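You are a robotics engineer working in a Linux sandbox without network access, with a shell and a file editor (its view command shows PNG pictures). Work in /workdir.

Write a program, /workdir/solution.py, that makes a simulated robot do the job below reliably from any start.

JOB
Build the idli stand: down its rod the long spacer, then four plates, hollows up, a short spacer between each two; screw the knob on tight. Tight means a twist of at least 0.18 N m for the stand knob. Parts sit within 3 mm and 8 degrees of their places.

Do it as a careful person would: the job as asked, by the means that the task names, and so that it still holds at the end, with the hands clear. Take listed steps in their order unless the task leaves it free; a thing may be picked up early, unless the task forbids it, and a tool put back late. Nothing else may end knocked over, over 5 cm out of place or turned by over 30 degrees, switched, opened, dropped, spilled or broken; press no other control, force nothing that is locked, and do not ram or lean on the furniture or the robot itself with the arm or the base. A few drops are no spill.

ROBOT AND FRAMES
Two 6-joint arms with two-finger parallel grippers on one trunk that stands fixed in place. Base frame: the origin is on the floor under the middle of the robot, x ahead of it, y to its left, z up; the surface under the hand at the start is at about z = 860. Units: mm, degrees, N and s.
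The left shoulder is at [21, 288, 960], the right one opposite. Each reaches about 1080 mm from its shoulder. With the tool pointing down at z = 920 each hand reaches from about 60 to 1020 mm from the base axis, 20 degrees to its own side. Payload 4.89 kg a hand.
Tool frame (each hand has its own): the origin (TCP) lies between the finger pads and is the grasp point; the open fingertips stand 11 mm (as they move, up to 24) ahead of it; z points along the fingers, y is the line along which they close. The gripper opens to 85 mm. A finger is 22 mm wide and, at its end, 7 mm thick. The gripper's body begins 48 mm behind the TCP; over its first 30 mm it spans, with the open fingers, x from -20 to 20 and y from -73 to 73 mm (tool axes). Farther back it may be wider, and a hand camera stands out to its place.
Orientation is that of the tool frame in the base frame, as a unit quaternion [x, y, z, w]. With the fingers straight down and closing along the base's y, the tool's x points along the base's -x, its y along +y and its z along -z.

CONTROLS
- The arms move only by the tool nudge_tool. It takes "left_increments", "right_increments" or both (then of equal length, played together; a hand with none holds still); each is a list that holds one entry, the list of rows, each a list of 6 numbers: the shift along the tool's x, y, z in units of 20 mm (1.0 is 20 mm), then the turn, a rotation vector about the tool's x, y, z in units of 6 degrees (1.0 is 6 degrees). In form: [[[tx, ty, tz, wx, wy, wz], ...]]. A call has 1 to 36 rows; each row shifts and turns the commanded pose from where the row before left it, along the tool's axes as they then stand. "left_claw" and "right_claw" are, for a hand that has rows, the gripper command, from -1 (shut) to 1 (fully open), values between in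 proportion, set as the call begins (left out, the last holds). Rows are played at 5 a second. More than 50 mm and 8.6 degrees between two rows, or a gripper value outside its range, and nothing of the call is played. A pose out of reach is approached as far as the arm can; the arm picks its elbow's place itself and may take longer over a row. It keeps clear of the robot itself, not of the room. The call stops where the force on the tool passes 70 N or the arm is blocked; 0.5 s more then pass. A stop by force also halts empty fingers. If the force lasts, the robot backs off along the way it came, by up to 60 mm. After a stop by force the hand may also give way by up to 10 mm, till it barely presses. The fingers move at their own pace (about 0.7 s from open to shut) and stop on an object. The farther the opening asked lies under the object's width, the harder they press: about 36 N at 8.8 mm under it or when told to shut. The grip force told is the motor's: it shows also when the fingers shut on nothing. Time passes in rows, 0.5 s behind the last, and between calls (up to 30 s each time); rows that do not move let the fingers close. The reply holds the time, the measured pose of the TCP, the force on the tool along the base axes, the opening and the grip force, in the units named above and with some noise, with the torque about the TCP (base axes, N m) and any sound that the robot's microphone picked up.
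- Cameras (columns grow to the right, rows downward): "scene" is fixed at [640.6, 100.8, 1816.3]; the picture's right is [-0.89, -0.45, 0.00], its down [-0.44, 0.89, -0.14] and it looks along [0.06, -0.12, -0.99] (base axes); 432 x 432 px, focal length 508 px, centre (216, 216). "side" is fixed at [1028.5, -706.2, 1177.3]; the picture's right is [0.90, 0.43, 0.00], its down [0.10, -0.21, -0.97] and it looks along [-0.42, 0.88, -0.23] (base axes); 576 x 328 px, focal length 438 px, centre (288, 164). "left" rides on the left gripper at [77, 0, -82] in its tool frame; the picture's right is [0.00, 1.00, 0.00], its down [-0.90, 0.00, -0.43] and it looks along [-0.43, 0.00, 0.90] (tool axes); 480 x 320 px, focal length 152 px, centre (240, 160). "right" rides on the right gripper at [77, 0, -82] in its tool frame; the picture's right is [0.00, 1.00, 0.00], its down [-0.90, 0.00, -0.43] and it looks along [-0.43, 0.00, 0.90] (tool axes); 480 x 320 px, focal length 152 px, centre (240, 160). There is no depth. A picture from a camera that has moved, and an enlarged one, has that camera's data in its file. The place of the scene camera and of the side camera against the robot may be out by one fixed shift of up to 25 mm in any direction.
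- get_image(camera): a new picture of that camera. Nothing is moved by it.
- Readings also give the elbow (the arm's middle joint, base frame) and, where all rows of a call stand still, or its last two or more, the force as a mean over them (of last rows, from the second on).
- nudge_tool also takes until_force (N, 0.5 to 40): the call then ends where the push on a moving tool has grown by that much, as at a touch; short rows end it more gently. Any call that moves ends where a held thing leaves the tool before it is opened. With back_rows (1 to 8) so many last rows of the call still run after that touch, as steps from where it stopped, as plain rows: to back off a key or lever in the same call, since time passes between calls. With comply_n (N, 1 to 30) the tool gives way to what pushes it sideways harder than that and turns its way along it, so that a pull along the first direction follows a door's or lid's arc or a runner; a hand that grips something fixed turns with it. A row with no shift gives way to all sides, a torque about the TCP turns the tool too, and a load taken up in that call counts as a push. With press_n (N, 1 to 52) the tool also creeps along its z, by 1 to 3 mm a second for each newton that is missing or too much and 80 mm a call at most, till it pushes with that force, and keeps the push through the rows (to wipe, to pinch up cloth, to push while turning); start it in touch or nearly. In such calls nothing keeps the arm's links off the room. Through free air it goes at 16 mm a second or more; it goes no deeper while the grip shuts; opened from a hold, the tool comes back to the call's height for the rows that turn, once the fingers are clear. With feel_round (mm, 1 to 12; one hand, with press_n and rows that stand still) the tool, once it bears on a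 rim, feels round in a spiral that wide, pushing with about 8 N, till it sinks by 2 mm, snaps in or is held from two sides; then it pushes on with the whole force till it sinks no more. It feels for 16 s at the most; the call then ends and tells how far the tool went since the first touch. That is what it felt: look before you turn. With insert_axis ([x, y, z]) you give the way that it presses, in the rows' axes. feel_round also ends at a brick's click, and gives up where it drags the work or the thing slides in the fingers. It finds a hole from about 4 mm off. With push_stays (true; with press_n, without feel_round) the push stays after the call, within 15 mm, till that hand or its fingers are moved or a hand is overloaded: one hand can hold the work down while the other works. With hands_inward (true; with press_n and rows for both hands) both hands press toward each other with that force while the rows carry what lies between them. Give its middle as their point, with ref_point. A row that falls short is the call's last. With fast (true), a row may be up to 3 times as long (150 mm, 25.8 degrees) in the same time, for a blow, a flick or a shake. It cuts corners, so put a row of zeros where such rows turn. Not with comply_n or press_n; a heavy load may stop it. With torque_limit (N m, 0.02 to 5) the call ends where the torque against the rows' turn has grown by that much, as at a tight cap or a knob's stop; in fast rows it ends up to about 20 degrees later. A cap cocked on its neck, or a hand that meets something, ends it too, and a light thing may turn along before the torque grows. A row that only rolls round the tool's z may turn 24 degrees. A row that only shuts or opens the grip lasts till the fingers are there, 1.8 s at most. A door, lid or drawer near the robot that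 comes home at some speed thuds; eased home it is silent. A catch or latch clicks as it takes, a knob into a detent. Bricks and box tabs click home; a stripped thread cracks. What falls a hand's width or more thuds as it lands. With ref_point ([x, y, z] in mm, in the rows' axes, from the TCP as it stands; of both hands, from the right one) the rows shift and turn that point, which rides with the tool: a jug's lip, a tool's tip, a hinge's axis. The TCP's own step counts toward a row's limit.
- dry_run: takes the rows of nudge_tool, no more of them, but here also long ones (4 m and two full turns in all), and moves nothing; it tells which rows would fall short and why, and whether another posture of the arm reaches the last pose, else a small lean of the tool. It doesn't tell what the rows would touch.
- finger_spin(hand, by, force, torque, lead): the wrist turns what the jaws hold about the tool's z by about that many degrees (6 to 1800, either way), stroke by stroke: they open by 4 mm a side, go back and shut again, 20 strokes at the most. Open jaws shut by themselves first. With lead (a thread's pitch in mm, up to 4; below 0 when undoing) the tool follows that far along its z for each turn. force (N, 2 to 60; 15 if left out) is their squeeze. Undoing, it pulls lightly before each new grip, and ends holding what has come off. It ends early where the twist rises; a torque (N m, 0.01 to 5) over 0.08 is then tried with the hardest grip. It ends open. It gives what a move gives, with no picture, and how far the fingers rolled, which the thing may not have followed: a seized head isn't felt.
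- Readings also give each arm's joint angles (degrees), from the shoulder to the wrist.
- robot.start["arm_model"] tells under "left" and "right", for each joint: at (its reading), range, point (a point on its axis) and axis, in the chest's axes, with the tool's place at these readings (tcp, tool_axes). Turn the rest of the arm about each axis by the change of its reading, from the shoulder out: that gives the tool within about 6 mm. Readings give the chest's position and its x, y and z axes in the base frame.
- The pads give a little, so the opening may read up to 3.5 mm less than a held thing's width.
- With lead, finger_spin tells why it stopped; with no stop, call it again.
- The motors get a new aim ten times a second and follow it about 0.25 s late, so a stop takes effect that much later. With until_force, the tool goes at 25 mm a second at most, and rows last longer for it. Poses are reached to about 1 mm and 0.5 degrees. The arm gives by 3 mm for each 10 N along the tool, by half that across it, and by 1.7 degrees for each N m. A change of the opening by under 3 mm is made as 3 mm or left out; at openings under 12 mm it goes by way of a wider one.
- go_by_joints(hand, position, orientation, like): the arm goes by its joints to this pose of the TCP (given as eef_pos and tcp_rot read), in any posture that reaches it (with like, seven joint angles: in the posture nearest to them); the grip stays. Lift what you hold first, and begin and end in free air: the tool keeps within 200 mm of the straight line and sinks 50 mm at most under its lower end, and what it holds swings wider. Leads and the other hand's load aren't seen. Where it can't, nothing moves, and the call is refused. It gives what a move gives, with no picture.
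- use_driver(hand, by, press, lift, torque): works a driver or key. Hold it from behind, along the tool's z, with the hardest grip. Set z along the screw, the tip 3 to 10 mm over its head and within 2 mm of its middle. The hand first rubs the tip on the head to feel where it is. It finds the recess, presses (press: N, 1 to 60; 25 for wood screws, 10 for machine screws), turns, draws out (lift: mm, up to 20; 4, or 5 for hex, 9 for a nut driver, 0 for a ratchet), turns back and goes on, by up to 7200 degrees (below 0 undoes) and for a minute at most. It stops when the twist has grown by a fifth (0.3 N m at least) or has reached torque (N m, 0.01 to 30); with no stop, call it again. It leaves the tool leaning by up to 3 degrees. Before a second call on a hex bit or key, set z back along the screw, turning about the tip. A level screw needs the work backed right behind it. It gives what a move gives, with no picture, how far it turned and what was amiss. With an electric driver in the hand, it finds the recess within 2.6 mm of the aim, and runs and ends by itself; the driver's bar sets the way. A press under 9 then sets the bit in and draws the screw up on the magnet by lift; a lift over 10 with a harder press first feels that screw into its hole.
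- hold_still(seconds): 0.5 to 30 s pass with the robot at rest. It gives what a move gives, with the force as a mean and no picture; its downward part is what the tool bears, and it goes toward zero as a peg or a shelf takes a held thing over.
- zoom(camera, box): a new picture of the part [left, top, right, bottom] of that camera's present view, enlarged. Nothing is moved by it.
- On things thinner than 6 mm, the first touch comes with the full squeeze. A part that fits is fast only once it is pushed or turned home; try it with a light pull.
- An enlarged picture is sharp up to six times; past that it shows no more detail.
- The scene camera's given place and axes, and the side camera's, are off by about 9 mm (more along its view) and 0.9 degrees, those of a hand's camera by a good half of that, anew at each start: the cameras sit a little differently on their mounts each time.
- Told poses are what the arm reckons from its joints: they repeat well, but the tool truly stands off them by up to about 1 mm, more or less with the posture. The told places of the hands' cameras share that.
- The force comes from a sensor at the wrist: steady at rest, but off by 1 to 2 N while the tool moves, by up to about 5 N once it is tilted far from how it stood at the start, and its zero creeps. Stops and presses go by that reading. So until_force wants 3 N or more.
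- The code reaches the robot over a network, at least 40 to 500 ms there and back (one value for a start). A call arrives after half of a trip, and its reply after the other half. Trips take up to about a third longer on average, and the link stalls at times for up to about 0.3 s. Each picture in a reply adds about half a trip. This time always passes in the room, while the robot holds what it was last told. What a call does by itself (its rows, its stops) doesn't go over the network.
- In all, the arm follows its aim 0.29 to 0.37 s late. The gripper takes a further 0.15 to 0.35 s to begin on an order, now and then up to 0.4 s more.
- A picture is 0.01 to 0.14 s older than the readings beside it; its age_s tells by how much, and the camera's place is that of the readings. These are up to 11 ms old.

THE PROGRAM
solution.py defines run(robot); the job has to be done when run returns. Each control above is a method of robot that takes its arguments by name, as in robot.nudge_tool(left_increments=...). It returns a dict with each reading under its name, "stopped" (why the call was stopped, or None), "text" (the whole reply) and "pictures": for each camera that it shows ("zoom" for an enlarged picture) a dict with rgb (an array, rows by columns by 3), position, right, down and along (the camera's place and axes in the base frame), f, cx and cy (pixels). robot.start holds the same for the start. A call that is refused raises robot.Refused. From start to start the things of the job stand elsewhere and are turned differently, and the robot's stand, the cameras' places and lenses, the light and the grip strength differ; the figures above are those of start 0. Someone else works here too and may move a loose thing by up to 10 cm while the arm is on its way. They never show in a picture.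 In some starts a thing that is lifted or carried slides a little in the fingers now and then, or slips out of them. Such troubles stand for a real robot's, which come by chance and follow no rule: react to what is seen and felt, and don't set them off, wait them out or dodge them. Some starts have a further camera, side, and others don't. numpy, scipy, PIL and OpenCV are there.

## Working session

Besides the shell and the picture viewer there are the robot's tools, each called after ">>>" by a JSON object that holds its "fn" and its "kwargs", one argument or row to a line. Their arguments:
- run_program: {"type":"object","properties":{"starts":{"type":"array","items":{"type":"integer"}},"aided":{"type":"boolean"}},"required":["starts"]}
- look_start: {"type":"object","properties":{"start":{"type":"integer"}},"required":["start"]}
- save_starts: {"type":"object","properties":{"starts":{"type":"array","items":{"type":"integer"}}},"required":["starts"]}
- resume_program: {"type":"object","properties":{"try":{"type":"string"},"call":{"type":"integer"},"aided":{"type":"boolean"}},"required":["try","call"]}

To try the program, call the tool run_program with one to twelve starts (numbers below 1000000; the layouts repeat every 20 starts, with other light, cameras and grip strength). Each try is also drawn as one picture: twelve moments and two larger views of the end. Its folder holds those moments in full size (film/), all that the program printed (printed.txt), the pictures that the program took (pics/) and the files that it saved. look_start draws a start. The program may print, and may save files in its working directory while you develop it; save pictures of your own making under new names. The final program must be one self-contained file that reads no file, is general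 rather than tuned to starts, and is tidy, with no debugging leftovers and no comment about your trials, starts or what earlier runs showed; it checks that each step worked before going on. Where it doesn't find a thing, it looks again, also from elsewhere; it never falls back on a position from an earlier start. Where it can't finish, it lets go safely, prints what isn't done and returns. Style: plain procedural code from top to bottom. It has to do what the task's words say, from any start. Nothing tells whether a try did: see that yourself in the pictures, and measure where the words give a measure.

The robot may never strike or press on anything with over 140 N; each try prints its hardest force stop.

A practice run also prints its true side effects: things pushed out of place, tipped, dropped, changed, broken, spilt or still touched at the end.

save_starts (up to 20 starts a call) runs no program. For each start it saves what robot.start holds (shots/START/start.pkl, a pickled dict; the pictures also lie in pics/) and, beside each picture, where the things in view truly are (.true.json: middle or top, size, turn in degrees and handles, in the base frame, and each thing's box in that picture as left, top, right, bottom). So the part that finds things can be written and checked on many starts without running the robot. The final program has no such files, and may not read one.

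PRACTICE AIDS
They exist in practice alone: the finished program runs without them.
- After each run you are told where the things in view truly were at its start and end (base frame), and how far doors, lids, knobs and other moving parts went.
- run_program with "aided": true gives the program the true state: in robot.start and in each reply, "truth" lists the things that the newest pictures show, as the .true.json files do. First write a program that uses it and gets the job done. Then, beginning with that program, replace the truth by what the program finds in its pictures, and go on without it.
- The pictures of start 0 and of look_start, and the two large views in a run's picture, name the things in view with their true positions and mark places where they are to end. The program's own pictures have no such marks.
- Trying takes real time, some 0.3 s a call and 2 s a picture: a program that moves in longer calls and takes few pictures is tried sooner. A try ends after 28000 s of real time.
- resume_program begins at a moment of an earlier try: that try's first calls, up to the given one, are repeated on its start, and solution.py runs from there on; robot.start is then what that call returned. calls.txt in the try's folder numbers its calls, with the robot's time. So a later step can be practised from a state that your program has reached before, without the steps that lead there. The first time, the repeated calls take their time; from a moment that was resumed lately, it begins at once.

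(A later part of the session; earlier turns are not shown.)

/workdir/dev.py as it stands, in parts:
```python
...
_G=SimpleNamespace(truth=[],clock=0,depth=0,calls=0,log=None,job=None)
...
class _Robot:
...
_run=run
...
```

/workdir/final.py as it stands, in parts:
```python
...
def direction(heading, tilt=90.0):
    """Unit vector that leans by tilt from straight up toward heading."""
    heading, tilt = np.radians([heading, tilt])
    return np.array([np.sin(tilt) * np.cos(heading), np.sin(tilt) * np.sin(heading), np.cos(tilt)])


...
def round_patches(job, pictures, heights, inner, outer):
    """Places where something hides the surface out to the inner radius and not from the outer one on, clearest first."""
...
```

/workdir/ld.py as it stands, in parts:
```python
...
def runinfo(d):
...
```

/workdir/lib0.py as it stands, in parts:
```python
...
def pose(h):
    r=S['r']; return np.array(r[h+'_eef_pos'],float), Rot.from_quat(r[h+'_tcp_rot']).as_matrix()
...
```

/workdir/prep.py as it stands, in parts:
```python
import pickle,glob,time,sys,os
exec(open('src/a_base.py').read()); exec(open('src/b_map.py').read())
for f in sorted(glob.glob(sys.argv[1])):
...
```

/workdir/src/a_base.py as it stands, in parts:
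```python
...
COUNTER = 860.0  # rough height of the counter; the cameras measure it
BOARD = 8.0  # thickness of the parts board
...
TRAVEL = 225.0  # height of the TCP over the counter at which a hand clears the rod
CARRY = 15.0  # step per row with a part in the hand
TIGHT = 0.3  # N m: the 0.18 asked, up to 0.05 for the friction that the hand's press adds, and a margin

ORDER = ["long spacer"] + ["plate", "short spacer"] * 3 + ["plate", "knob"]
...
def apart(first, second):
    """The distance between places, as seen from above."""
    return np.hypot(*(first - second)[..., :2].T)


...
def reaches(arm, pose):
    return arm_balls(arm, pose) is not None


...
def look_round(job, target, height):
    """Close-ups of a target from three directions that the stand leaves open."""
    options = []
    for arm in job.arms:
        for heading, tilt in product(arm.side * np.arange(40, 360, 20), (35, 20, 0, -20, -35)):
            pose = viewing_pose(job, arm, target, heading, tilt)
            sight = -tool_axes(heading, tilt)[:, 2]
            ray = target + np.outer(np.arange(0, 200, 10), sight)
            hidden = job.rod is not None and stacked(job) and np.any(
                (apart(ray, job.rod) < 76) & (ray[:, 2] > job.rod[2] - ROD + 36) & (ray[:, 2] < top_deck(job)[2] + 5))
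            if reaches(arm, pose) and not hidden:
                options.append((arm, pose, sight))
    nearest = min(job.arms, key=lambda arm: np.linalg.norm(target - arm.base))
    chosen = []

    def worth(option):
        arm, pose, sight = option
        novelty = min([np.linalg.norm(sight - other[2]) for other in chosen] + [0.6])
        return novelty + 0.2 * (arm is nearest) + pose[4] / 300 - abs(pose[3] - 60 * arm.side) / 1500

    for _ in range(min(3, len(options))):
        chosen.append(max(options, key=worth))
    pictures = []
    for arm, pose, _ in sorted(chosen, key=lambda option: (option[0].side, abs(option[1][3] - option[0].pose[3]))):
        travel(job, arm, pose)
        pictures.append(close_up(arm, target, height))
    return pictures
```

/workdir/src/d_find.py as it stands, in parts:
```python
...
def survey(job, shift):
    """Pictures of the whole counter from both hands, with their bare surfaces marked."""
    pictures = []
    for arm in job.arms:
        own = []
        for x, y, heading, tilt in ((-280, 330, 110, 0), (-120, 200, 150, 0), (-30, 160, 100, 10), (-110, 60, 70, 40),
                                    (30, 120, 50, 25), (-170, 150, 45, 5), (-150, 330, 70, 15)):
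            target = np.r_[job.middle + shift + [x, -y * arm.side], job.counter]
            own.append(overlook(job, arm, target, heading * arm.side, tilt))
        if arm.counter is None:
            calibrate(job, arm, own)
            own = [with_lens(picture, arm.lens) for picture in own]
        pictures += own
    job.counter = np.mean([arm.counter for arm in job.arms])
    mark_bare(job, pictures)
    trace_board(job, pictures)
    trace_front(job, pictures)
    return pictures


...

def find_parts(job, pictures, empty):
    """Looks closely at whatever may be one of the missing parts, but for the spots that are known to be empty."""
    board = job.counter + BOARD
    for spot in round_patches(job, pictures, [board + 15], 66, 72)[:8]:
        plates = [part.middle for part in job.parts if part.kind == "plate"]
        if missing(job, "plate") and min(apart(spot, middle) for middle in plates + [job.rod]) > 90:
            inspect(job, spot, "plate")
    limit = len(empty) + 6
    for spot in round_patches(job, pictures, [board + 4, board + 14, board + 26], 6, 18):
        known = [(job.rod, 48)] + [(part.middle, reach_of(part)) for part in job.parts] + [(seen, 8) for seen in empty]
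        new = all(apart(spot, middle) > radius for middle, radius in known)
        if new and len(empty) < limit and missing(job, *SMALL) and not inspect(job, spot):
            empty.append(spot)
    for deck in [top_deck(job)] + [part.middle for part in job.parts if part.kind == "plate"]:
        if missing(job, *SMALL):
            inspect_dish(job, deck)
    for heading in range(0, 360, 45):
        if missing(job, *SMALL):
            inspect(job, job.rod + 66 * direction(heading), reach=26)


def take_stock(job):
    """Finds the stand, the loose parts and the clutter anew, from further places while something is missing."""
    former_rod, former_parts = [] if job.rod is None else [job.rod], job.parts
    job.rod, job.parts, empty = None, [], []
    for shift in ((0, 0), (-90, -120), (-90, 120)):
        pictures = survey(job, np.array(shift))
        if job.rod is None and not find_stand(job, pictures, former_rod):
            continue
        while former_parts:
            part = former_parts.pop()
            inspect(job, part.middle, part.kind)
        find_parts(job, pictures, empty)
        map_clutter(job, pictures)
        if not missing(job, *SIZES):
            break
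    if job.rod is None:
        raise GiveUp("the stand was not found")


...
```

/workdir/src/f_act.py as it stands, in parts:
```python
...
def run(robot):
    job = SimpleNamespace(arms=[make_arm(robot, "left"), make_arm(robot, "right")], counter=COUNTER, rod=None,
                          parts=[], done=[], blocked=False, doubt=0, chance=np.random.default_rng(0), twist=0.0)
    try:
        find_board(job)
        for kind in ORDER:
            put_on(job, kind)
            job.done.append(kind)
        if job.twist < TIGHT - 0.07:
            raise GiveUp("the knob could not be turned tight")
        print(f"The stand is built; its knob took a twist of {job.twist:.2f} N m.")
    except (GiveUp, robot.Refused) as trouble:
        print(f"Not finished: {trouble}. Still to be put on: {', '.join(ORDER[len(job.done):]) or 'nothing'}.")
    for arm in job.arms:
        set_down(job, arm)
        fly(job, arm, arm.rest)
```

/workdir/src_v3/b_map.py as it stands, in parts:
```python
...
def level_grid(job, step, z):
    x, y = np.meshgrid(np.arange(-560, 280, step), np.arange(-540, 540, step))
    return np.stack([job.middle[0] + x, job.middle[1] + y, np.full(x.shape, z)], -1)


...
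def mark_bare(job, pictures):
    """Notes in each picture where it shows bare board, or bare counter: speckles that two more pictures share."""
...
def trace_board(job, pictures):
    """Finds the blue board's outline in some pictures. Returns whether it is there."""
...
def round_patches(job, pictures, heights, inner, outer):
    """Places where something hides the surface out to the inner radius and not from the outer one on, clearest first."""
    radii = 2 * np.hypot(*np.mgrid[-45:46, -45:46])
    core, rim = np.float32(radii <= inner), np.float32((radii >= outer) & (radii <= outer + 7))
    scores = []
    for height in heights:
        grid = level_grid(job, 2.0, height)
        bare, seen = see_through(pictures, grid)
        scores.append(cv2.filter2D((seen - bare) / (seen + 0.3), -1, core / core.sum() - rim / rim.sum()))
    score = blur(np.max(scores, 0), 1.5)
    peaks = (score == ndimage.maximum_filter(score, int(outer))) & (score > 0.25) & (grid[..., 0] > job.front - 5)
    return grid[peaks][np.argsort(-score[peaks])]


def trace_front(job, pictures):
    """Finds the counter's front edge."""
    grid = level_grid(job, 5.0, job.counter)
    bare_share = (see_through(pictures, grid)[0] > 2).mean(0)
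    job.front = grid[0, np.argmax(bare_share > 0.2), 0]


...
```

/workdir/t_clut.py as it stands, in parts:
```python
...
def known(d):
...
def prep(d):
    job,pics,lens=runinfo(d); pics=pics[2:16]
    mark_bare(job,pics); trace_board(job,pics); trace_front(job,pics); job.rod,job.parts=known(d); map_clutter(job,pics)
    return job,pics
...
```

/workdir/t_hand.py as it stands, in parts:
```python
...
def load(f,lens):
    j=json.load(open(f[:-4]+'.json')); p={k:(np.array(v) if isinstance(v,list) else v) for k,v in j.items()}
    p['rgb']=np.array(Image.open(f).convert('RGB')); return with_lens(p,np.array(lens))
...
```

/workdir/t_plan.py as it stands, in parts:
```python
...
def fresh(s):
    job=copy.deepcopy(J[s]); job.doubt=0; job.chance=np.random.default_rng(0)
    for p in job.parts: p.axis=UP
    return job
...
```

View /workdir/v/m.png

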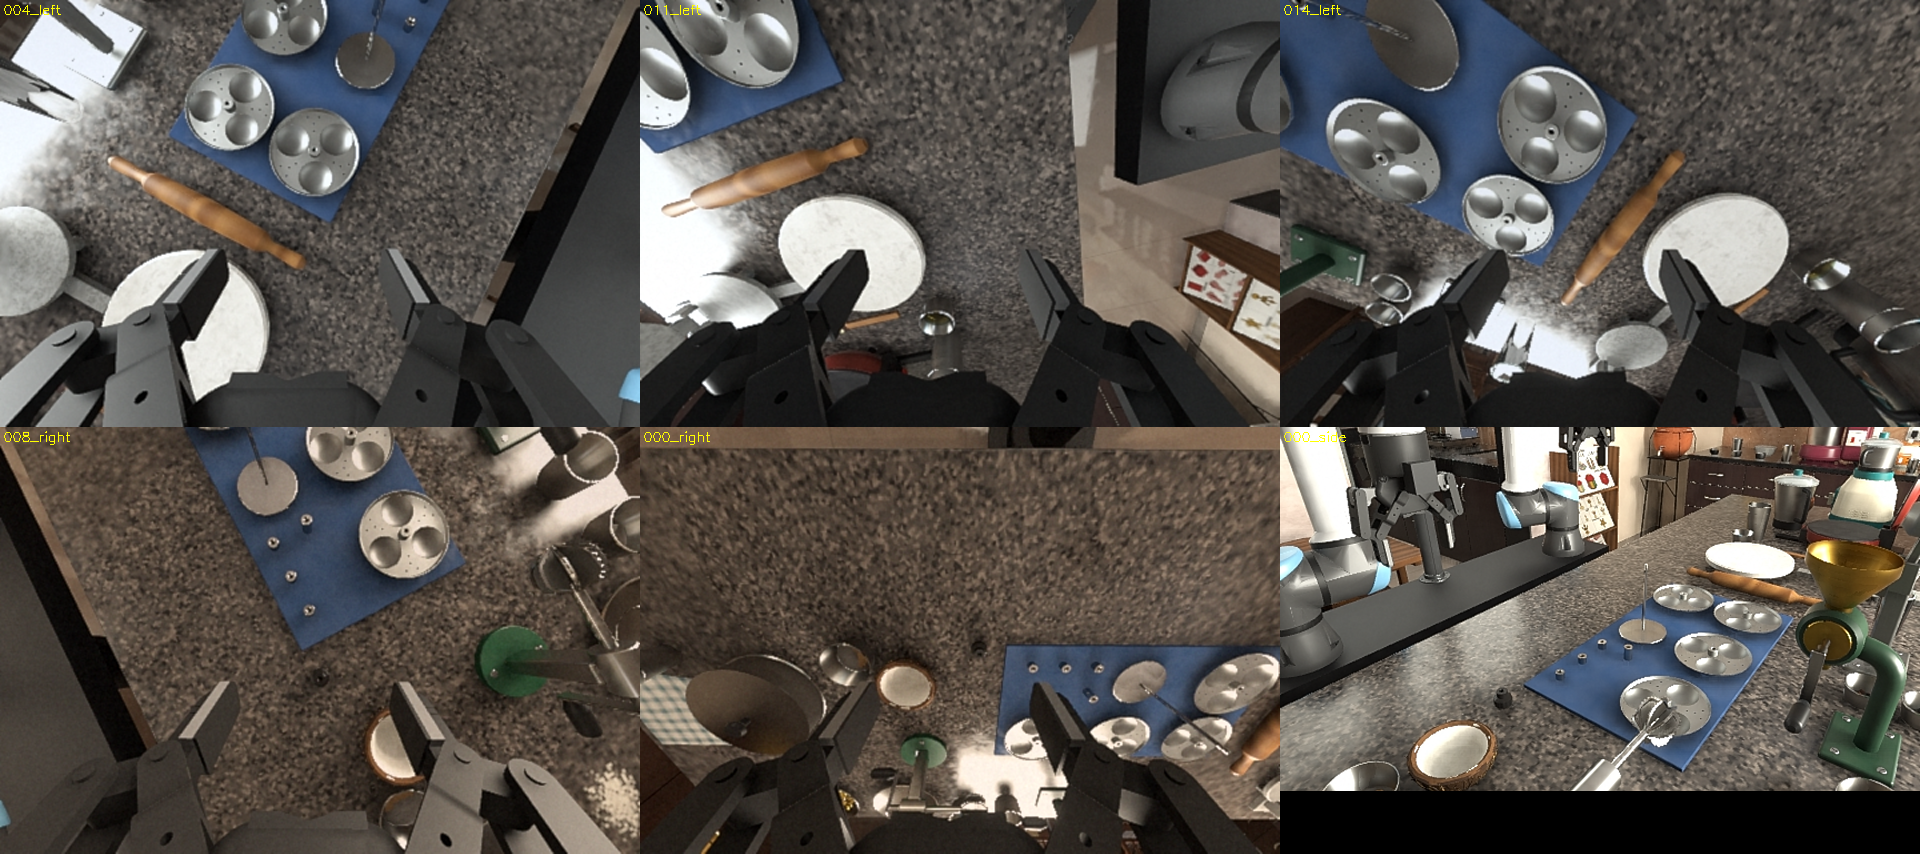

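```bash
cd /workdir && cat t_clut.py ld.py; grep -n "level_grid\|job.middle" src/*.py
```

```text
from ld import *
def known(d):
    parts=[]
    for l in open(d+'/log.txt'):
        if 'map_clutter' in l: break
        m=re.search(r'enlist ([a-z ]+)@\[(.*?)\] lean.*= True',l)
        if m: parts.append(SimpleNamespace(kind=m.group(1),middle=np.array(m.group(2).split(),float),axis=UP))
        m=re.search(r'rod@\[(.*?)\]',l)
        if m: rod=np.array(m.group(1).split(),float)
    return rod,parts
def prep(d):
    job,pics,lens=runinfo(d); pics=pics[2:16]
    mark_bare(job,pics); trace_board(job,pics); trace_front(job,pics); job.rod,job.parts=known(d); map_clutter(job,pics)
    return job,pics
def show(job):
    im=np.zeros((540,420,3),np.uint8); o=job.middle-[560,540]
    P=lambda p:tuple(int(v) for v in (p[:2]-o)/2)
    for c in job.clutter:
        h=c[4]-job.counter; cv2.circle(im,P(c),3,tuple(int(v) for v in cv2.applyColorMap(np.uint8([[min(255,h*1.2)]]),cv2.COLORMAP_JET)[0,0]),-1)
    for p in job.parts: cv2.circle(im,P(p.middle),int(reach_of(p)/2),(255,255,255),1)
    cv2.circle(im,P(job.rod),24,(0,255,255),1)
    cv2.polylines(im,[np.array([P(job.board.middle+(job.board.half*s)@job.board.axes) for s in ((1,1),(1,-1),(-1,-1),(-1,1))])],True,(255,128,0))
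    return im
if __name__=='__main__':
    ims=[]
    for s in (41,43,51,40,44,58):
        job,pics=prep(f'runs/015_start{s}'); print(s,job.board.middle,job.board.half); ims.append(show(job))
    cv2.imwrite('v/m.png',np.vstack([np.hstack(ims[:3]),np.hstack(ims[3:])]))
import pickle,glob,time,sys,os
for _f in sorted(glob.glob('src/[a-z]_*.py')): exec(open(_f).read())
np.set_printoptions(precision=2,suppress=True,linewidth=200)
KIND={'stand knob':'knob','long spacer':'long spacer','short spacer':'short spacer','idli plate':'plate','idli stand foot':'foot'}
def tilt_of(a): return np.degrees(np.arccos(np.clip(a[2],-1,1)))
def draw(pic,part,col=(255,0,0),k=1,im=None):
    im=cv2.resize(pic['rgb'],None,fx=k,fy=k,interpolation=cv2.INTER_CUBIC) if im is None else im
    eye=pic['position']-part.middle; eye/=np.linalg.norm(eye); s=np.cross(part.axis,eye+1e-6); s/=np.linalg.norm(s)
    A=np.array([np.cross(s,part.axis),s,part.axis])
    P=edges_seen(part.kind,3*round(np.degrees(np.arccos(part.axis@eye))/3))[0]@A+part.middle
    for u,v in project(pic,P)*k: cv2.circle(im,(int(u),int(v)),0 if k==1 else 1,col,-1)
    return im
import json,re
from PIL import Image
def loadpic(f,lens=None):
    j=json.load(open(f[:-4]+'.json')); p={k:(np.array(v) if isinstance(v,list) else v) for k,v in j.items()}
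    p['rgb']=np.array(Image.open(f).convert('RGB')); return p if lens is None else with_lens(p,np.array(lens))
def runinfo(d):
    t=open(d+'/log.txt').read(); lens={};cs=[]
    for n,l,c in re.findall(r'calibrate (\w+) = None (\[.*\]) ([\d.]+)',t): lens[n]=eval(l); cs.append(float(c))
    m=re.search(r'trace_board \(pic,pic\) = True \(array\((\[.*?\])\)',t); mid=np.array(eval(m.group(1)))
    fs=[f for f in sorted(glob.glob(d+'/pics/*.png'),key=lambda f:int(os.path.basename(f).split('_')[0])) if re.search('(left|right).png',f) and '/000_' not in f]
    pics=[loadpic(f,lens[f.split('_')[-1][:-4]]) for f in fs]
    job=SimpleNamespace(counter=np.mean(cs),middle=mid,done=[],parts=[],rod=None)
    return job,pics,lens
src/b_map.py:17:def level_grid(job, step, z):
src/b_map.py:19:    return np.stack([job.middle[0] + x, job.middle[1] + y, np.full(x.shape, z)], -1)
src/b_map.py:34:    grid = level_grid(job, 1.5, job.counter)
src/b_map.py:76:    grid = level_grid(job, 2.0, job.counter)
src/b_map.py:96:    grid = level_grid(job, 2.0, job.counter + BOARD)
src/b_map.py:121:        job.middle = np.array([x + 150.0, 0.0])
src/b_map.py:123:            job.middle = job.board.middle
src/b_map.py:134:        grid = level_grid(job, 2.0, height)
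src/b_map.py:144:    grid = level_grid(job, 5.0, job.counter)
src/b_map.py:151:    cells = level_grid(job, 12.0, job.counter)
src/d_find.py:87:            target = np.r_[job.middle + shift + [x, -y * arm.side], job.counter]
src/e_plan.py:153:    spots = level_grid(job, 40.0, 0.0).reshape(-1, 3)
```

```bash
cd /workdir && python3 - <<'E'
def sub(f, old, new):
    s=open(f).read(); assert s.count(old)==1,(f,old,s.count(old)); open(f,'w').write(s.replace(old,new))
A,B,D,F='src/a_base.py','src/b_map.py','src/d_find.py','src/f_act.py'
sub(A,'''CARRY = 15.0  # step per row with a part in the hand
''','''CARRY = 15.0  # step per row with a part in the hand
NEAR, WIDE = 540, 800  # how far to each side of the board's middle the counter is searched, at first and at most
''')
sub(A,'''            if reaches(arm, pose) and not hidden:''','''            if reaches(arm, pose) and not hidden and abs(pose[1] - job.middle[1]) < WIDE:''')
sub(B,'''np.arange(-540, 540, step))''','''np.arange(-job.span, job.span, step))''')
sub(D,'''    """Pictures of the whole counter from both hands, with their bare surfaces marked."""''','''    """Pictures of the counter round the board, or shifted from there, with their bare surfaces marked."""''')
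sub(D,'''    mark_bare(job, pictures)
    trace_board(job, pictures)
    trace_front(job, pictures)
    return pictures
''','''    job.span = NEAR if abs(shift[1]) < 200 else WIDE
    mark_bare(job, pictures)
    if not any(shift):
        trace_board(job, pictures)
        trace_front(job, pictures)
    return pictures
''')
sub(D,'''            empty.append(spot)
    for deck in''','''            empty.append(spot)


def search_nooks(job):
    """Looks for missing small parts in the plates, and on and round the foot."""
    for deck in''')
sub(D,'''    job.rod, job.parts, empty = None, [], []
    for shift in ((0, 0), (-90, -120), (-90, 120)):
        pictures = survey(job, np.array(shift))
''','''    job.rod, job.parts, pictures, empty = None, [], [], []
    for shift in ((0, 0), (-90, -120), (-90, 120), (-90, -400), (-90, 400)):
        pictures += survey(job, np.array(shift))
''')
sub(D,'''        find_parts(job, pictures, empty)
''','''        find_parts(job, pictures, empty)
        if not any(shift):
            search_nooks(job)
''')
sub(F,'''counter=COUNTER, rod=None,
                          parts=[], done=[],''','''counter=COUNTER, span=NEAR,
                          rod=None, parts=[], done=[],''')
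sub(F,''' blocked=False, doubt=0, chance=np.random.default_rng(0), twist=0.0)''',''' blocked=False, twist=0.0, doubt=0,
                          chance=np.random.default_rng(0))''')
E
sed -i 's/job=SimpleNamespace(counter=np.mean(cs),/job=SimpleNamespace(span=540,counter=np.mean(cs),/' ld.py; sed -i 's/job.doubt=0;/job.doubt=0; job.span=540;/' t_plan.py; sh build.sh; cat e12.py | head -40; grep -n "^70[0-9] \|^69[0-9] " runs/025_start132/calls.txt
```

```text
1262 final.py
import numpy as np
from scipy.spatial.transform import Rotation
np.set_printoptions(precision=2,suppress=True)
def run(robot):
    def go(rows,**k): return robot.nudge_tool(left_increments=[np.array(rows,float).tolist()],**k)
    def hd(r): A=Rotation.from_quat(r['left_tcp_rot']).as_matrix(); return np.degrees(np.arctan2(A[1,0],A[0,0]))
    def truth():
        r=robot.get_image(camera='left'); T={t['name'][-4:]:t.get('yaw') for t in r['truth']}
        return 'rel%.0f foot%.0f'%((T.get('knob',0)-T.get('foot',0))%360,T.get('foot',0))
    def show(tag,r): print(tag,'z%.1f h%.1f Fz%.0f T%.2f op%.1f'%(r['left_eef_pos'][2],hd(r),r['left_force'][2],r['left_wrist_torque'][2]-idle,r['left_opening']),truth(),r['stopped'] or '',file=f)
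    Z=[0]*6; f=open('out.txt','w')
    idle=np.mean([robot.hold_still(seconds=0.5)['left_wrist_torque'][2] for _ in range(8)])
    r=robot.hold_still(seconds=1); show('idle G%.0f'%r['left_finger_force'],r)
    def steps(N,n,d=2):
        r=go([Z]*4,press_n=N,push_stays=True)
        for k in range(n):
            r=go([[0,0,0,0,0,d/6]]*2,press_n=N,push_stays=True); show('N%d d%d'%(N,d),r)
    steps(26,10,-2)
    for N in (10,26,10,26,14,26,16,26,26,26): steps(N,3)
    steps(26,14,-2)
    r=go([Z]*6,left_claw=0.0); f.close()
690:690 1525.0 s zoom
691:691 1530.4 s nudge_tool
692:692 1532.9 s nudge_tool
693:693 1540.6 s nudge_tool
694:694 1540.8 s zoom
695:695 1543.4 s nudge_tool
696:696 1544.7 s nudge_tool
697:697 1546.9 s nudge_tool
698:698 1549.4 s nudge_tool
699:699 1551.8 s nudge_tool
700:700 1554.8 s nudge_tool
701:701 1557.0 s nudge_tool
702:702 1557.2 s zoom
703:703 1559.4 s nudge_tool
704:704 1559.7 s zoom
705:705 1563.0 s nudge_tool
706:706 1563.2 s zoom
707:707 1566.9 s nudge_tool
708:708 1568.8 s nudge_tool
709:709 1569.0 s get_image
```

```bash
cd /workdir && python3 - <<'E' > resume_hook.txt
import pickle
s=pickle.load(open('shots/12/start.pkl','rb'))
print('_MODEL=',{k:{'point':[list(map(float,v['point'][0]))]} for k,v in s['arm_model'].items()})
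print('''
_make_arm,_put_on,_run2=make_arm,put_on,run
def make_arm(robot,name):
    arm=_make_arm(robot,name); y=arm.axes[:,1]
    h=np.degrees(np.arctan2(y[1],y[0]))+90; h=arm.side*((arm.side*h+10)%360-10)
    arm.pose[3:]=h,np.degrees(np.arctan2(arm.axes[:,2]@direction(h),-arm.axes[2,2])); return arm
def put_on(job,kind):
    if len(job.done)>=_SKIP: _put_on(job,kind)
def run(robot):
    r=robot.hold_still(seconds=0.5); st=dict(r); st['arm_model']=_MODEL; st['chest position']=[0,0,960.]
    st['pictures']={n:robot.get_image(camera=n)['pictures'][n] for n in ('left','right')}
    R=_Robot(robot); R.start=st; _G.log=open('log.txt','w'); _run(R); print('cpu %.0f'%_time.process_time())
''')
E
(cat final.py dev.py resume_hook.txt; echo "_SKIP=8") > solution.py; python3 -c "exec(open('solution.py').read())"
```

```text
(no output)
```

>>> {"fn": "resume_program", "kwargs": {
  "try": "runs/025_start132",
  "call": 706,
  "aided": true
}}

```text
start 132: the program ran to its end; ended at 3121 s after 760 calls; force stops 0; side effects: none; picture: runs/026_start132/film.png
truly, at the start (base frame, mm): long spacer middle [675.0, -90.0, 881.0], turned -90.0 degrees; idli plate middle [650.0, 175.0, 880.0], turned -90.0 degrees; short spacer middle [615.0, -150.0, 875.0], turned -90.0 degrees; idli plate middle [800.0, 175.0, 880.0], turned -65.0 degrees; short spacer middle [615.0, -210.0, 875.0], turned -90.0 degrees; idli plate middle [800.0, 0.0, 880.0], turned -40.0 degrees; short spacer middle [615.0, -90.0, 875.0], turned -90.0 degrees; idli plate middle [800.0, -175.0, 880.0], turned -15.0 degrees; stand knob middle [581.0, -310.0, 874.0], turned 57.0 degrees; coconut half middle [640.0, -440.0, 885.0], turned -90.0 degrees; peanut meal bowl middle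 [600.0, -540.0, 879.0], turned -90.0 degrees; idli stand foot middle [650.0, 0.0, 944.0], turned -90.0 degrees; coconut scraper crank middle [860.0, -377.0, 970.0], turned to 0.0 degrees (shut 0.0, open 360.0); blue parts board middle [725.0, 0.0, 864.0], turned -90.0 degrees
truly, at the end (base frame, mm): long spacer middle [652.0, 0.0, 893.0], turned 52.0 degrees; idli plate middle [652.0, 0.0, 940.0], turned -115.0 degrees; short spacer middle [652.0, 0.0, 959.0], turned -52.0 degrees; idli plate middle [652.0, 0.0, 1000.0], turned -97.0 degrees; short spacer middle [652.0, 0.0, 989.0], turned -156.0 degrees; idli plate middle [652.0, 0.0, 910.0], turned -40.0 degrees; short spacer middle [652.0, 0.0, 929.0], turned -104.0 degrees; idli plate middle [652.0, 0.0, 970.0], turned 7.0 degrees; stand knob middle [652.0, 0.0, 1026.0], turned -9.0 degrees; peanut meal bowl middle [600.0, -540.0, 879.0], turned -90.0 degrees; coconut half middle [640.0, -440.0, 885.0], turned -90.0 degrees; round rolling board middle [685.0, 500.0, 877.0], turned -90.0 degrees; oil bowl middle [600.0, 675.0, 880.0], turned -90.0 degrees
truly, parts that move: coconut scraper crank turns from 0 (shut) to 360 (open) degrees: 0 at the start, 0 to 0 on the way, 0 at the end; coffee mill crank turns from 0 (shut) to 360 (open) degrees: 0 at the start, 0 to 0 on the way, 0 at the end; lime press lever turns from 0 (shut) to 100 (open) degrees: 100 at the start, 100 to 100 on the way, 100 at the end; puri press lid turns from 0 (shut) to 100 (open) degrees: 100 at the start, 100 to 100 on the way, 100 at the end; second top prep drawer slides from 0 (shut) to 290 (open) mm: 0 at the start, 0 to 0 on the way, 0 at the end; third top prep drawer slides from 0 (shut) to 290 (open) mm: 0 at the start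, 0 to 0 on the way, 0 at the end
The stand is built; its knob took a twist of 0.31 N m.
cpu 102
```

```bash
cd /workdir && grep -vE "fit_loose|enlist.*False|feel|twist 4" runs/026_start132/log.txt | cut -c1-200 | awk '!/inspect = False/' | head -150
```

```text
   6  1576 - trace_board (pic,pic) = True (array([730.1,   3. ]), array([262.1, 151.3])) 
   6  1576 > take_stock 
  21  1596   - calibrate left = None [8.11, 3.16, 3.36, 0.45, 0.41, -0.11] 859.07 
  36  1616   - calibrate right = None [2.36, -0.63, 4.7, 0.18, -0.07, -0.21] 859.13 
  36  1616   - trace_board [..] = True (array([723.1,   2. ]), array([149., 259.])) 
  36  1616   - trace_front [..] = None 300.14892578125 
  43  1630   - fit_near rod = rod@[ 618.    54.2 1020.1] lean0.0 fit0.30 (err[-33.   54.2  -1.1] T0)  
  50  1642   - fit_near rod = rod@[ 635.7  -68.7 1020.1] lean0.0 fit0.28 (err[-15.3 -68.7  -1.1] T0)  
  56  1657   - fit_near rod = rod@[ 743.1 -454.2 1012.1] lean0.0 fit0.36  
  62  1668   - fit_near rod = rod@[ 576.4 -442.2 1012.1] lean0.0 fit0.31  
  99  1720   - fit_near rod = rod@[ 650.6    0.4 1020.1] lean0.0 fit0.73 (err[-0.4  0.4 -1.1] T0)  
  99  1720   > inspect  [588.1 335.  893.1]
 105  1730   > inspect  [ 832.1 -537.   893.1]
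 114  1754   > inspect  [472.1 541.  893.1]
 121  1771   > inspect  [622.1 335.  893.1]
 127  1781   > inspect  [424.1 541.  893.1]
 133  1792   > inspect  [318.1 523.  893.1]
 139  1802   - map_clutter [..] = None 952 
 168  1841   > inspect  [ 770.1 -537.   893.1]
 176  1861   > inspect  [874.1 241.  893.1]
 185  1888   > inspect  [530.1 541.  893.1]
 191  1901   > inspect  [650.1 333.  893.1]
 197  1913   > inspect  [ 562.1 -537.   893.1]
 204  1930   > inspect  [ 506.1 -537.   893.1]
 210  1939   - map_clutter [..] = None 847 
 240  1983   > inspect  [ 402.1 -683.   893.1]
 246  1996     - enlist knob@[ 395.3 -681.5  873.1] lean0.0 fit0.98 (err[ 0.3  0.5 -0.9] T0) = True  
 246  1996   < inspect = True  
 246  1996   - map_clutter [..] = None 2446 
 246  1996 < take_stock = None  25s
 246  1996 - next_part knob = knob@[ 395.3 -681.5  873.1] lean0.0 fit0.98 (err[ 0.3  0.5 -0.9] T0)  25s
 246  1996 - plan_screwing knob@[ 395.3 -681.5  873.1] lean0.0 fit0.98 (err[ 0.3  0.5 -0.9] T0) = (<right [ 395.3 -681.5  893.8   60.     0. ] way[ 0.  0. 35.] w29 g42 sc37>,None)  
 246  1996 > pick_up  knob@[ 395.3 -681.5  873.1] lean0.0 fit0.98 (err[ 0.3  0.5 -0.9] T0) <right [ 395.3 -681.5  893.8   60.     0. ] way[ 0.  0. 35.] w29 g42 sc37>
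 246  1996   > reach_round  knob@[ 395.3 -681.5  873.1] lean0.0 fit0.98 (err[ 0.3  0.5 -0.9] T0) <right [ 395.3 -681.5  893.8   60.     0. ] way[ 0.  0. 35.] w29 g42 sc37>
 250  2014     - fit_near knob = knob@[ 395.  -681.5  873.1] lean0.0 fit0.80 (err[-0.   0.5 -0.9] T0)  
 253  2020   < reach_round = True  
 256  2027   !! STOP stopped in row 6 (right hand): the held thing left the tool; the commanded pose is now the measured one
 256  2027 < pick_up = False  
 256  2027 > set_down  right
 256  2027 < set_down = None  
 256  2027 > track_down  knob [ 395.  -681.5  873.1]
 256  2027   > inspect  [ 395.  -681.5  873.1] knob
 263  2038   > take_stock 
 293  2080     - trace_board [..] = True (array([723.1,   2. ]), array([259., 149.])) 
 293  2080     - trace_front [..] = None 295.14892578125 
 300  2093     - fit_near rod = rod@[ 650.     0.2 1020.1] lean0.0 fit0.80  
 300  2093     > inspect  [586.1 335.  893.1]
 306  2103     > inspect  [ 748.1 -537.   893.1]
 313  2119     > inspect  [ 716.1 -537.   893.1]
 319  2132     > inspect  [ 830.1 -537.   893.1]
 327  2152     > inspect  [350.1 337.  893.1]
 334  2168     > inspect  [620.1 337.  893.1]
 340  2178     > inspect_dish  [650.    0.2 999.1]
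 346  2187     < inspect_dish = None  20s
 346  2187     > inspect  [ 716.     0.2 1020.1]
 351  2221     > inspect  [ 696.7   46.9 1020.1]
 358  2241     > inspect  [ 650.    66.2 1020.1]
 364  2253     > inspect  [ 603.4   46.9 1020.1]
 370  2263     > inspect  [ 584.     0.2 1020.1]
 378  2295     > inspect  [ 603.4  -46.4 1020.1]
 385  2313     > inspect  [ 650.   -65.8 1020.1]
 391  2325     > inspect  [ 696.7  -46.4 1020.1]
 397  2337     - map_clutter [..] = None 1064 
 427  2383     > inspect  [474.1 541.  893.1]
 434  2396     > inspect  [422.1 541.  893.1]
 440  2405     > inspect  [874.1 165.  893.1]
 449  2429     > inspect  [876.1 239.  893.1]
 457  2449     > inspect  [646.1 333.  893.1]
 463  2462     > inspect  [ 770.1 -537.   893.1]
 472  2488     - map_clutter [..] = None 970 
 502  2531     > inspect  [836.1 269.  893.1]
 511  2554     > inspect  [530.1 541.  893.1]
 517  2566     > inspect  [790.1 265.  893.1]
 523  2580     > inspect  [ 502.1 -537.   893.1]
 530  2598     > inspect  [ 464.1 -537.   893.1]
 536  2608     > inspect  [ 562.1 -537.   893.1]
 542  2618     - map_clutter [..] = None 851 
 572  2665     > inspect  [ 424.1 -733.   893.1]
 578  2680       - enlist knob@[ 417.2 -739.4  872.3] lean177.1 fit0.97 = True  
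 578  2680     < inspect = True  
 578  2680     - map_clutter [..] = None 2472 
 578  2680   < take_stock = None  68s
 578  2680 < track_down = None  69s
 578  2680 - next_part knob = knob@[ 417.2 -739.4  872.3] lean177.1 fit0.97  
 578  2680 > shift_part  knob@[ 417.2 -739.4  872.3] lean177.1 fit0.97
 578  2680   - plan_shift knob@[ 417.2 -739.4  872.3] lean177.1 fit0.97 = (<right [ 415.7 -735.   889.7  109.3  -15. ] way[ 0.  0. 35.] w28 g41 sc33>,<right [ 452.5 -353.   894.5   60.   -15. ] way[ 0
 578  2680   > pick_up  knob@[ 417.2 -739.4  872.3] lean177.1 fit0.97 <right [ 415.7 -735.   889.7  109.3  -15. ] way[ 0.  0. 35.] w28 g41 sc33>
 578  2680     > reach_round  knob@[ 417.2 -739.4  872.3] lean177.1 fit0.97 <right [ 415.7 -735.   889.7  109.3  -15. ] way[ 0.  0. 35.] w28 g41 sc33>
 582  2698       - fit_near knob = knob@[ 417.9 -739.8  872.3] lean177.1 fit0.83  
 585  2705     < reach_round = True  
 588  2713   < pick_up = True  
 588  2713   > set_down  right <right [ 452.5 -353.   894.5   60.   -15. ] way[ 0.  0. 35.] w28 g41 sc37>
 590  2724     !! STOP stopped in row 20 (right hand): the held thing left the tool; the commanded pose is now the measured one
 590  2724     |  heard: thud
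 593  2730   < set_down = None  
 593  2730   > track_down  knob [ 450.1 -357.   859.1]
 593  2730     > inspect  [ 450.1 -357.   859.1] knob
 599  2741     > take_stock 
 629  2783       - trace_board [..] = True (array([723.1,   2. ]), array([259., 149.])) 
 629  2783       - trace_front [..] = None 300.14892578125 
 636  2796       - fit_near rod = rod@[ 650.8    0.5 1020.1] lean0.0 fit0.73 (err[-0.2  0.5 -1.1] T0)  
 636  2796       > inspect  [586.1 337.  893.1]
 642  2807       > inspect  [ 438.1 -309.   893.1]
 649  2821         - enlist knob@[ 434.1 -307.6  873.2] lean92.9 fit1.16 (err[ 0.1  0.4 -0.8] T93) = True  
 649  2821       < inspect = True  
 649  2821       - map_clutter [..] = None 1065 
 649  2821     < take_stock = None  3s
 649  2821   < track_down = None  4s
 649  2821 < shift_part = None  5s
 649  2821 - next_part knob = knob@[ 434.1 -307.6  873.2] lean92.9 fit1.16 (err[ 0.1  0.4 -0.8] T93)  
 649  2821 > shift_part  knob@[ 434.1 -307.6  873.2] lean92.9 fit1.16 (err[ 0.1  0.4 -0.8] T93)
 649  2821   - plan_shift knob@[ 434.1 -307.6  873.2] lean92.9 fit1.16 (err[ 0.1  0.4 -0.8] T93) = (<right [ 430.1 -315.7  888.8  243.4  -30. ] way[ 0.  0. 35.] w28 g41 sc125>,<right [ 505.2 -141.   8
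 649  2821   > pick_up  knob@[ 434.1 -307.6  873.2] lean92.9 fit1.16 (err[ 0.1  0.4 -0.8] T93) <right [ 430.1 -315.7  888.8  243.4  -30. ] way[ 0.  0. 35.] w28 g41 sc125>
 649  2821     > reach_round  knob@[ 434.1 -307.6  873.2] lean92.9 fit1.16 (err[ 0.1  0.4 -0.8] T93) <right [ 430.1 -315.7  888.8  243.4  -30. ] way[ 0.  0. 35.] w28 g41 sc125>
 653  2836       - fit_near knob = knob@[ 434.5 -306.1  873.2] lean92.9 fit0.85 (err[ 0.5  1.9 -0.8] T93)  
 656  2842     < reach_round = True  
 659  2851   < pick_up = True  
 659  2851   > set_down  right <right [ 505.2 -141.   886.1  165.    60. ] way[ 0.  0. 35.] w28 g41 sc30>
 666  2874   < set_down = None  
 666  2874   > track_down  knob [ 490.1 -137.   859.1]
 666  2874     > inspect  [ 490.1 -137.   859.1] knob
 672  2883       - enlist knob@[ 490.6 -136.7  873.1] lean0.0 fit1.20 (err[-0.4  0.3 -0.9] T0) = True  
 672  2883     < inspect = True  
 672  2883   < track_down = None  
 672  2883 < shift_part = None  
 672  2883 - next_part knob = knob@[ 490.6 -136.7  873.1] lean0.0 fit1.20 (err[-0.4  0.3 -0.9] T0)  
 672  2883 - plan_screwing knob@[ 490.6 -136.7  873.1] lean0.0 fit1.20 (err[-0.4  0.3 -0.9] T0) = (<left [ 490.6 -136.7  893.8  -60.     0. ] way[ 0.  0. 35.] w29 g42 sc37>,None)  
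 672  2883 > pick_up  knob@[ 490.6 -136.7  873.1] lean0.0 fit1.20 (err[-0.4  0.3 -0.9] T0) <left [ 490.6 -136.7  893.8  -60.     0. ] way[ 0.  0. 35.] w29 g42 sc37>
 672  2883   > reach_round  knob@[ 490.6 -136.7  873.1] lean0.0 fit1.20 (err[-0.4  0.3 -0.9] T0) <left [ 490.6 -136.7  893.8  -60.     0. ] way[ 0.  0. 35.] w29 g42 sc37>
 678  2902     - fit_near knob = knob@[ 490.8 -137.7  873.1] lean0.0 fit1.03 (err[-0.2 -0.7 -0.9] T0)  
 681  2908   < reach_round = True  
 684  2916 < pick_up = True  
 684  2916 > screw_on  left
 688  2928   - fit_near hub = hub@[651.1   0.5 999.1] lean0.0 fit1.02 (err[0.1 0.5 0.1] T0)  
 688  2928   > in_hand left
 689  2928     - fit_near knob = knob@[ 650.6    1.1 1093.7] lean0.0 fit0.88 (err[ 0.6  0.1 -2.3] T0)  
 689  2928   < in_hand = [-0.3 -0.  35.5]  
 691  2932   - lower_on_rod 1051.13 = 0.17 at[ 650.8    0.3 1051.3] F[-0.2 -1.6  0.3] Tz0.03 op28.8 G33.8 
 692  2938   - twist 315.00 = None at[ 650.9    0.6 1050.4] F[-1.2 -0.9 10.5] Tz0.06 op28.8 G34.4 
 698  2956   - regrip [ 651.1    0.5 1050.4  -45.     0. ] = 0.02 at[ 650.7    0.5 1050.2] F[-0.8 -2.1 -1.5] Tz-0.01 op28.8 G33.6 
 699  2961   - twist 315.00 = None at[ 650.7    0.5 1049.4] F[-2.8 -0.9 10.1] Tz0.05 op28.8 G34.0 
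 705  2979   - regrip [ 651.1    0.5 1049.4  -45.     0. ] = 0.01 at[ 650.7    0.3 1051. ] F[-0.6 -1.  -1.2] Tz0.04 op28.4 G33.9 
 706  2984   - twist 315.00 = None at[ 650.7    0.3 1050. ] F[-1.2 -0.8  9.1] Tz0.05 op28.4 G33.9 
 712  3002   - regrip [ 651.1    0.5 1050.   -45.     0. ] = 0.04 at[ 650.8    0.3 1049.3] F[-0.8 -2.  -1.4] Tz0.01 op28.8 G34.0 
 713  3007   - twist 315.00 = None at[ 650.5    0.3 1048.4] F[-1.3 -1.2 10.3] Tz0.04 op28.8 G33.7 
 719  3025   - regrip [ 651.1    0.5 1048.4  -45.     0. ] = 0.02 at[ 651.1    0.5 1047.6] F[-0.8 -1.9 -1. ] Tz0.04 op28.8 G33.2 
 720  3030   - twist 315.00 = None at[ 650.9    0.4 1046.5] F[-1.  -0.7  8.5] Tz0.05 op28.8 G33.7 
 726  3048   - regrip [ 651.1    0.5 1046.5  -45.     0. ] = 0.01 at[ 651.1    0.4 1045.9] F[-0.5 -1.3 -1.1] Tz0.00 op28.8 G34.0 
 727  3055   - twist 315.00 = None at[ 650.9    0.7 1044.6] F[ 0.  -1.2  9.2] Tz0.05 op28.8 G34.3 
 733  3073   - regrip [ 651.1    0.5 1045.8  -45.     0. ] = 0.03 at[ 650.8    0.7 1046.9] F[-0.5 -1.3 -0.7] Tz0.05 op28.8 G34.0 
```

```bash
cd /workdir && cat > t_wide.py <<'E'
from t_clut import *
for d in [f'runs/025_start{s}' for s in (112,117,121,123,124,138,140)]+['runs/024_start115','runs/024_start114']:
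    job,pics,lens=runinfo(d); pics=pics[2:16]; job.rod,job.parts=known(d)
    for span in (540,800):
        t=time.process_time(); job.span=span
        mark_bare(job,pics); trace_board(job,pics); trace_front(job,pics)
        b=job.counter+BOARD; out=[]
        for name,H,i,o,true,tol in (('foot',[b+8],45,51,[job.rod],12),('plate',[b+15],66,72,[p.middle for p in job.parts if p.kind=='plate'],14),('small',[b+4,b+14,b+26],6,18,[p.middle for p in job.parts if p.kind!='plate'],14)):
            S=round_patches(job,pics,H,i,o); S=S[np.abs(S[:,1]-job.middle[1])<span-30]
            if name=='small': S=np.array([s for s in S if apart(s,job.rod)>48 and all(apart(s,p.middle)>69 for p in job.parts if p.kind=='plate')])
            out.append('%s %s/%d'%(name,sorted(int(np.argmax(apart(S,m)<tol)) if (apart(S,m)<tol).any() else -1 for m in true),len(S)))
        print(d[-3:],span,job.board.middle,job.board.half,'front %.0f'%job.front,*out,'%.0fs'%(time.process_time()-t))
E
python3 t_wide.py
```

```text
112 540 [724.   1.] [260. 149.] front 310 foot [0]/12 plate [0, 1, 2, 3]/10 small [0, 1, 2, 3, 4]/69 1s
112 800 [724.   1.] [260. 149.] front 310 foot [0]/17 plate [0, 1, 2, 3]/12 small [0, 1, 2, 3, 4]/111 2s
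117 540 [723.9  99.4] [261. 149.] front 296 foot [0]/11 plate [0, 1, 2, 4]/10 small [0, 1, 2, 3, 4]/75 1s
117 800 [723.9  99.4] [261. 149.] front 306 foot [0]/12 plate [0, 1, 2, 4]/11 small [0, 1, 2, 3, 4]/105 2s
121 540 [823.  52.] [149. 259.] front 403 foot [0]/10 plate [1, 2, 3, 7]/9 small [0, 1, 2, 3, 4]/85 1s
121 800 [823.  52.] [149. 259.] front 403 foot [0]/13 plate [1, 2, 3, 9]/11 small [0, 1, 2, 3, 4]/115 2s
123 540 [773.  100.3] [260. 149.] front 345 foot [0]/14 plate [0, 2, 3, 4]/10 small [0, 1, 2, 3, 4]/89 1s
123 800 [773.  100.3] [260. 149.] front 355 foot [0]/17 plate [0, 2, 3, 4]/12 small [0, 1, 2, 3, 4]/111 2s
124 540 [673.   0.] [260. 149.] front 236 foot [0]/15 plate [0, 1, 2, 4]/11 small [0, 1, 2, 3, 6]/67 1s
124 800 [673.   0.] [260. 149.] front 236 foot [0]/19 plate [0, 2, 3, 4]/14 small [0, 1, 2, 3, 8]/94 2s
138 540 [824. 199.] [258. 148.] front 406 foot [0]/14 plate [1, 3, 4, 6]/7 small [0, 1, 2, 3, 4]/78 1s
138 800 [824. 199.] [258. 148.] front 406 foot [0]/18 plate [1, 3, 4, 7]/9 small [0, 1, 2, 3, 4]/108 2s
140 540 [824.  49.] [149. 260.] front 397 foot [0]/12 plate [0, 1, 2, 3]/10 small [0, 1, 2, 3, 4]/72 1s
140 800 [824.  49.] [149. 260.] front 407 foot [0]/14 plate [0, 1, 2, 4]/12 small [0, 1, 2, 3, 4]/103 2s
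115 540 [675.   0.] [260. 149.] front 245 foot [0]/14 plate [0, 2, 3, 4]/9 small [0, 1, 2, 3, 4]/69 1s
115 800 [675.   0.] [260. 149.] front 245 foot [0]/17 plate [1, 2, 3, 4]/11 small [0, 1, 2, 3, 4]/99 2s
114 540 [773. 149.] [260. 149.] front 349 foot [0]/13 plate [0, 1, 2, 4]/9 small [0, 1, 2, 3, 4]/84 1s
114 800 [773. 149.] [260. 149.] front 359 foot [0]/16 plate [0, 1, 2, 4]/11 small [0, 1, 2, 3, 4]/119 2s
```

```bash
cd /workdir && python3 - <<'E'
def sub(f, old, new):
    s=open(f).read(); assert s.count(old)==1,(f,old,s.count(old)); open(f,'w').write(s.replace(old,new))
A,B,D,F='src/a_base.py','src/b_map.py','src/d_find.py','src/f_act.py'
sub(A,'''NEAR, WIDE = 540, 800  # how far to each side of the board's middle the counter is searched, at first and at most
''','''SPAN = 820  # how far to each side of the board's middle the counter is searched
''')
sub(A,'''abs(pose[1] - job.middle[1]) < WIDE:''','''abs(pose[1] - job.middle[1]) < SPAN:''')
sub(B,'''np.arange(-job.span, job.span, step))''','''np.arange(-SPAN, SPAN, step))''')
sub(B,'''    peaks = (score == ndimage.maximum_filter(score, int(outer))) & (score > 0.25) & (grid[..., 0] > job.front - 5)
''','''    peaks = (score == ndimage.maximum_filter(score, int(outer))) & (score > 0.25)
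    peaks &= (grid[..., 0] > job.front - 15) & (np.abs(grid[..., 1] - job.middle[1]) < SPAN - 30)
''')
sub(B,'''bare_share > 0.2)''','''bare_share > 0.13)''')
sub(D,'''    job.span = NEAR if abs(shift[1]) < 200 else WIDE
''','')
sub(D,'''66, 72)[:8]:''','''66, 72)[:12]:''')
sub(F,'''counter=COUNTER, span=NEAR,
                          rod=None, parts=[], done=[], blocked=False, twist=0.0, doubt=0,
                          chance=np.random.default_rng(0))''','''counter=COUNTER, rod=None,
                          parts=[], done=[], blocked=False, twist=0.0, doubt=0, chance=np.random.default_rng(0))''')
E
sed -i 's/job.front - 15/job.front - 5/' src/b_map.py
sed -i 's/for span in (540,800)/for span in (820,)/' t_wide.py; sh build.sh; python3 t_wide.py; cat > mkjobs.py <<'E'
from t_clut import *
class R: pass
J={}
for d in [f'runs/015_start{s}' for s in (41,43,51,40,44,58,52,54)]+[f'runs/025_start{s}' for s in (112,117,121,124,138)]:
    s=int(d.split('start')[1]); job,pics=prep(d)
    r=R(); r.start=pickle.load(open(f'shots/{s%20}/start.pkl','rb'))
    job.arms=[make_arm(r,'left'),make_arm(r,'right')]
    for a in job.arms: a.robot=None; a.reply=None; a.mount.pop('rgb')
    J[s]=job
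pickle.dump(J,open('data/jobs.pkl','wb'))
E
python3 mkjobs.py; python3 t_plan.py
```

```text
1261 final.py
112 820 [724.   1.] [260. 149.] front 310 foot [0]/17 plate [0, 1, 2, 3]/12 small [0, 1, 2, 3, 4]/111 2s
117 820 [723.9  99.4] [261. 149.] front 296 foot [0]/12 plate [0, 1, 2, 4]/11 small [0, 1, 2, 3, 4]/106 2s
121 820 [823.  52.] [149. 259.] front 398 foot [0]/13 plate [1, 2, 3, 9]/11 small [0, 1, 2, 3, 4]/115 2s
123 820 [773.  100.3] [260. 149.] front 345 foot [0]/17 plate [0, 2, 3, 4]/12 small [0, 1, 2, 3, 4]/113 2s
124 820 [673.   0.] [260. 149.] front 236 foot [0]/19 plate [0, 2, 3, 4]/14 small [0, 1, 2, 3, 8]/94 2s
138 820 [824. 199.] [258. 148.] front 401 foot [0]/18 plate [1, 3, 4, 7]/9 small [0, 1, 2, 3, 4]/108 2s
140 820 [824.  49.] [149. 260.] front 397 foot [0]/14 plate [0, 1, 2, 4]/12 small [0, 1, 2, 3, 4]/104 2s
115 820 [675.   0.] [260. 149.] front 245 foot [0]/17 plate [1, 2, 3, 4]/11 small [0, 1, 2, 3, 4]/99 2s
114 820 [773. 149.] [260. 149.] front 349 foot [0]/16 plate [0, 1, 2, 4]/11 small [0, 1, 2, 3, 4]/120 2s
41 long :r60/13(36) plate:l-60/13(36) short:r40/13(35) plate:r60/13(36) short:r40/13(36) plate:l-30/13(-7) short:r30/13(29) plate:r80/13(36) knob:NONE 2s
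43 long :r50/13(36) plate:l-60/13(36) short:r70/13(34) plate:l-60/13(36) short:r80/13(33) plate:r80/13(36) short:l-60/13(36) plate:l-20/13(35) knob:NONE 2s
51 long :r40/13(34) plate:l-60/13(36) short:r60/13(34) plate:l-60/13(36) short:r80/13(36) plate:r320/13(26) short:l-60/13(36) plate:l-20/13(1) knob:NONE 2s
40 long :r50/13(36) plate:r60/13(36) short:r70/13(33) plate:r60/13(36) short:r70/13(36) plate:r320/13(26) short:l-60/13(36) plate:l-30/13(-5) knob:NONE 2s
44 long :r60/13(36) plate:r60/13(36) short:r80/13(36) plate:l-60/13(36) short:r40/13(36) plate:r80/13(36) short:r70/13(36) plate:r100/13(35) knob:l-60/13(36) 3s
58 long :r360/13(25) plate:l-60/13(36) short:r50/13(32) plate:l-60/13(36) short:r60/13(31) plate:r340/13(26) short:l-60/13(36) plate:l-30/13(35) knob:NONE 2s
52 long :r60/13(36) plate:r60/13(36) short:r80/13(36) plate:r60/13(36) short:r80/13(36) plate:r90/13(34) short:r60/13(36) plate:l-90/13(33) knob:r60/13(36) 3s
54 long :r360/13(24) plate:l-60/13(36) short:r60/13(32) plate:l-60/13(36) short:r60/13(32) plate:l-90/13(31) short:l-60/13(36) plate:l-20/13(31) knob:l-60/13(36) 3s
112 long :r60/13(36) plate:r60/13(36) short:r80/13(36) plate:l-60/13(36) short:r80/13(35) plate:r90/13(34) short:r160/13(33) plate:r110/13(4) knob:r60/13(36) 3s
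117 long :r50/13(35) plate:l-60/13(36) short:r70/13(36) plate:l-60/13(36) short:r80/13(36) plate:l-100/13(35) short:l-60/13(36) plate:l-110/13(-3) knob:r60/13(1) 3s
121 long :r50/13(36) plate:l-60/13(36) short:r40/13(35) plate:l-60/13(36) short:r40/13(36) plate:l-30/13(-8) short:l-50/13(25) plate:r320/13(26) knob:NONE 3s
124 long :r60/13(36) plate:r60/13(36) short:r80/13(36) plate:l-60/13(36) short:r90/13(35) plate:l-90/13(35) short:l-140/13(34) plate:r100/13(35) knob:r60/13(36) 3s
138 long :r110/13(35) plate:l-60/13(36) short:r50/13(32) plate:l-60/13(36) short:r70/13(31) plate:l-20/13(35) short:l-60/13(36) plate:r80/13(33) knob:NONE 2s
```

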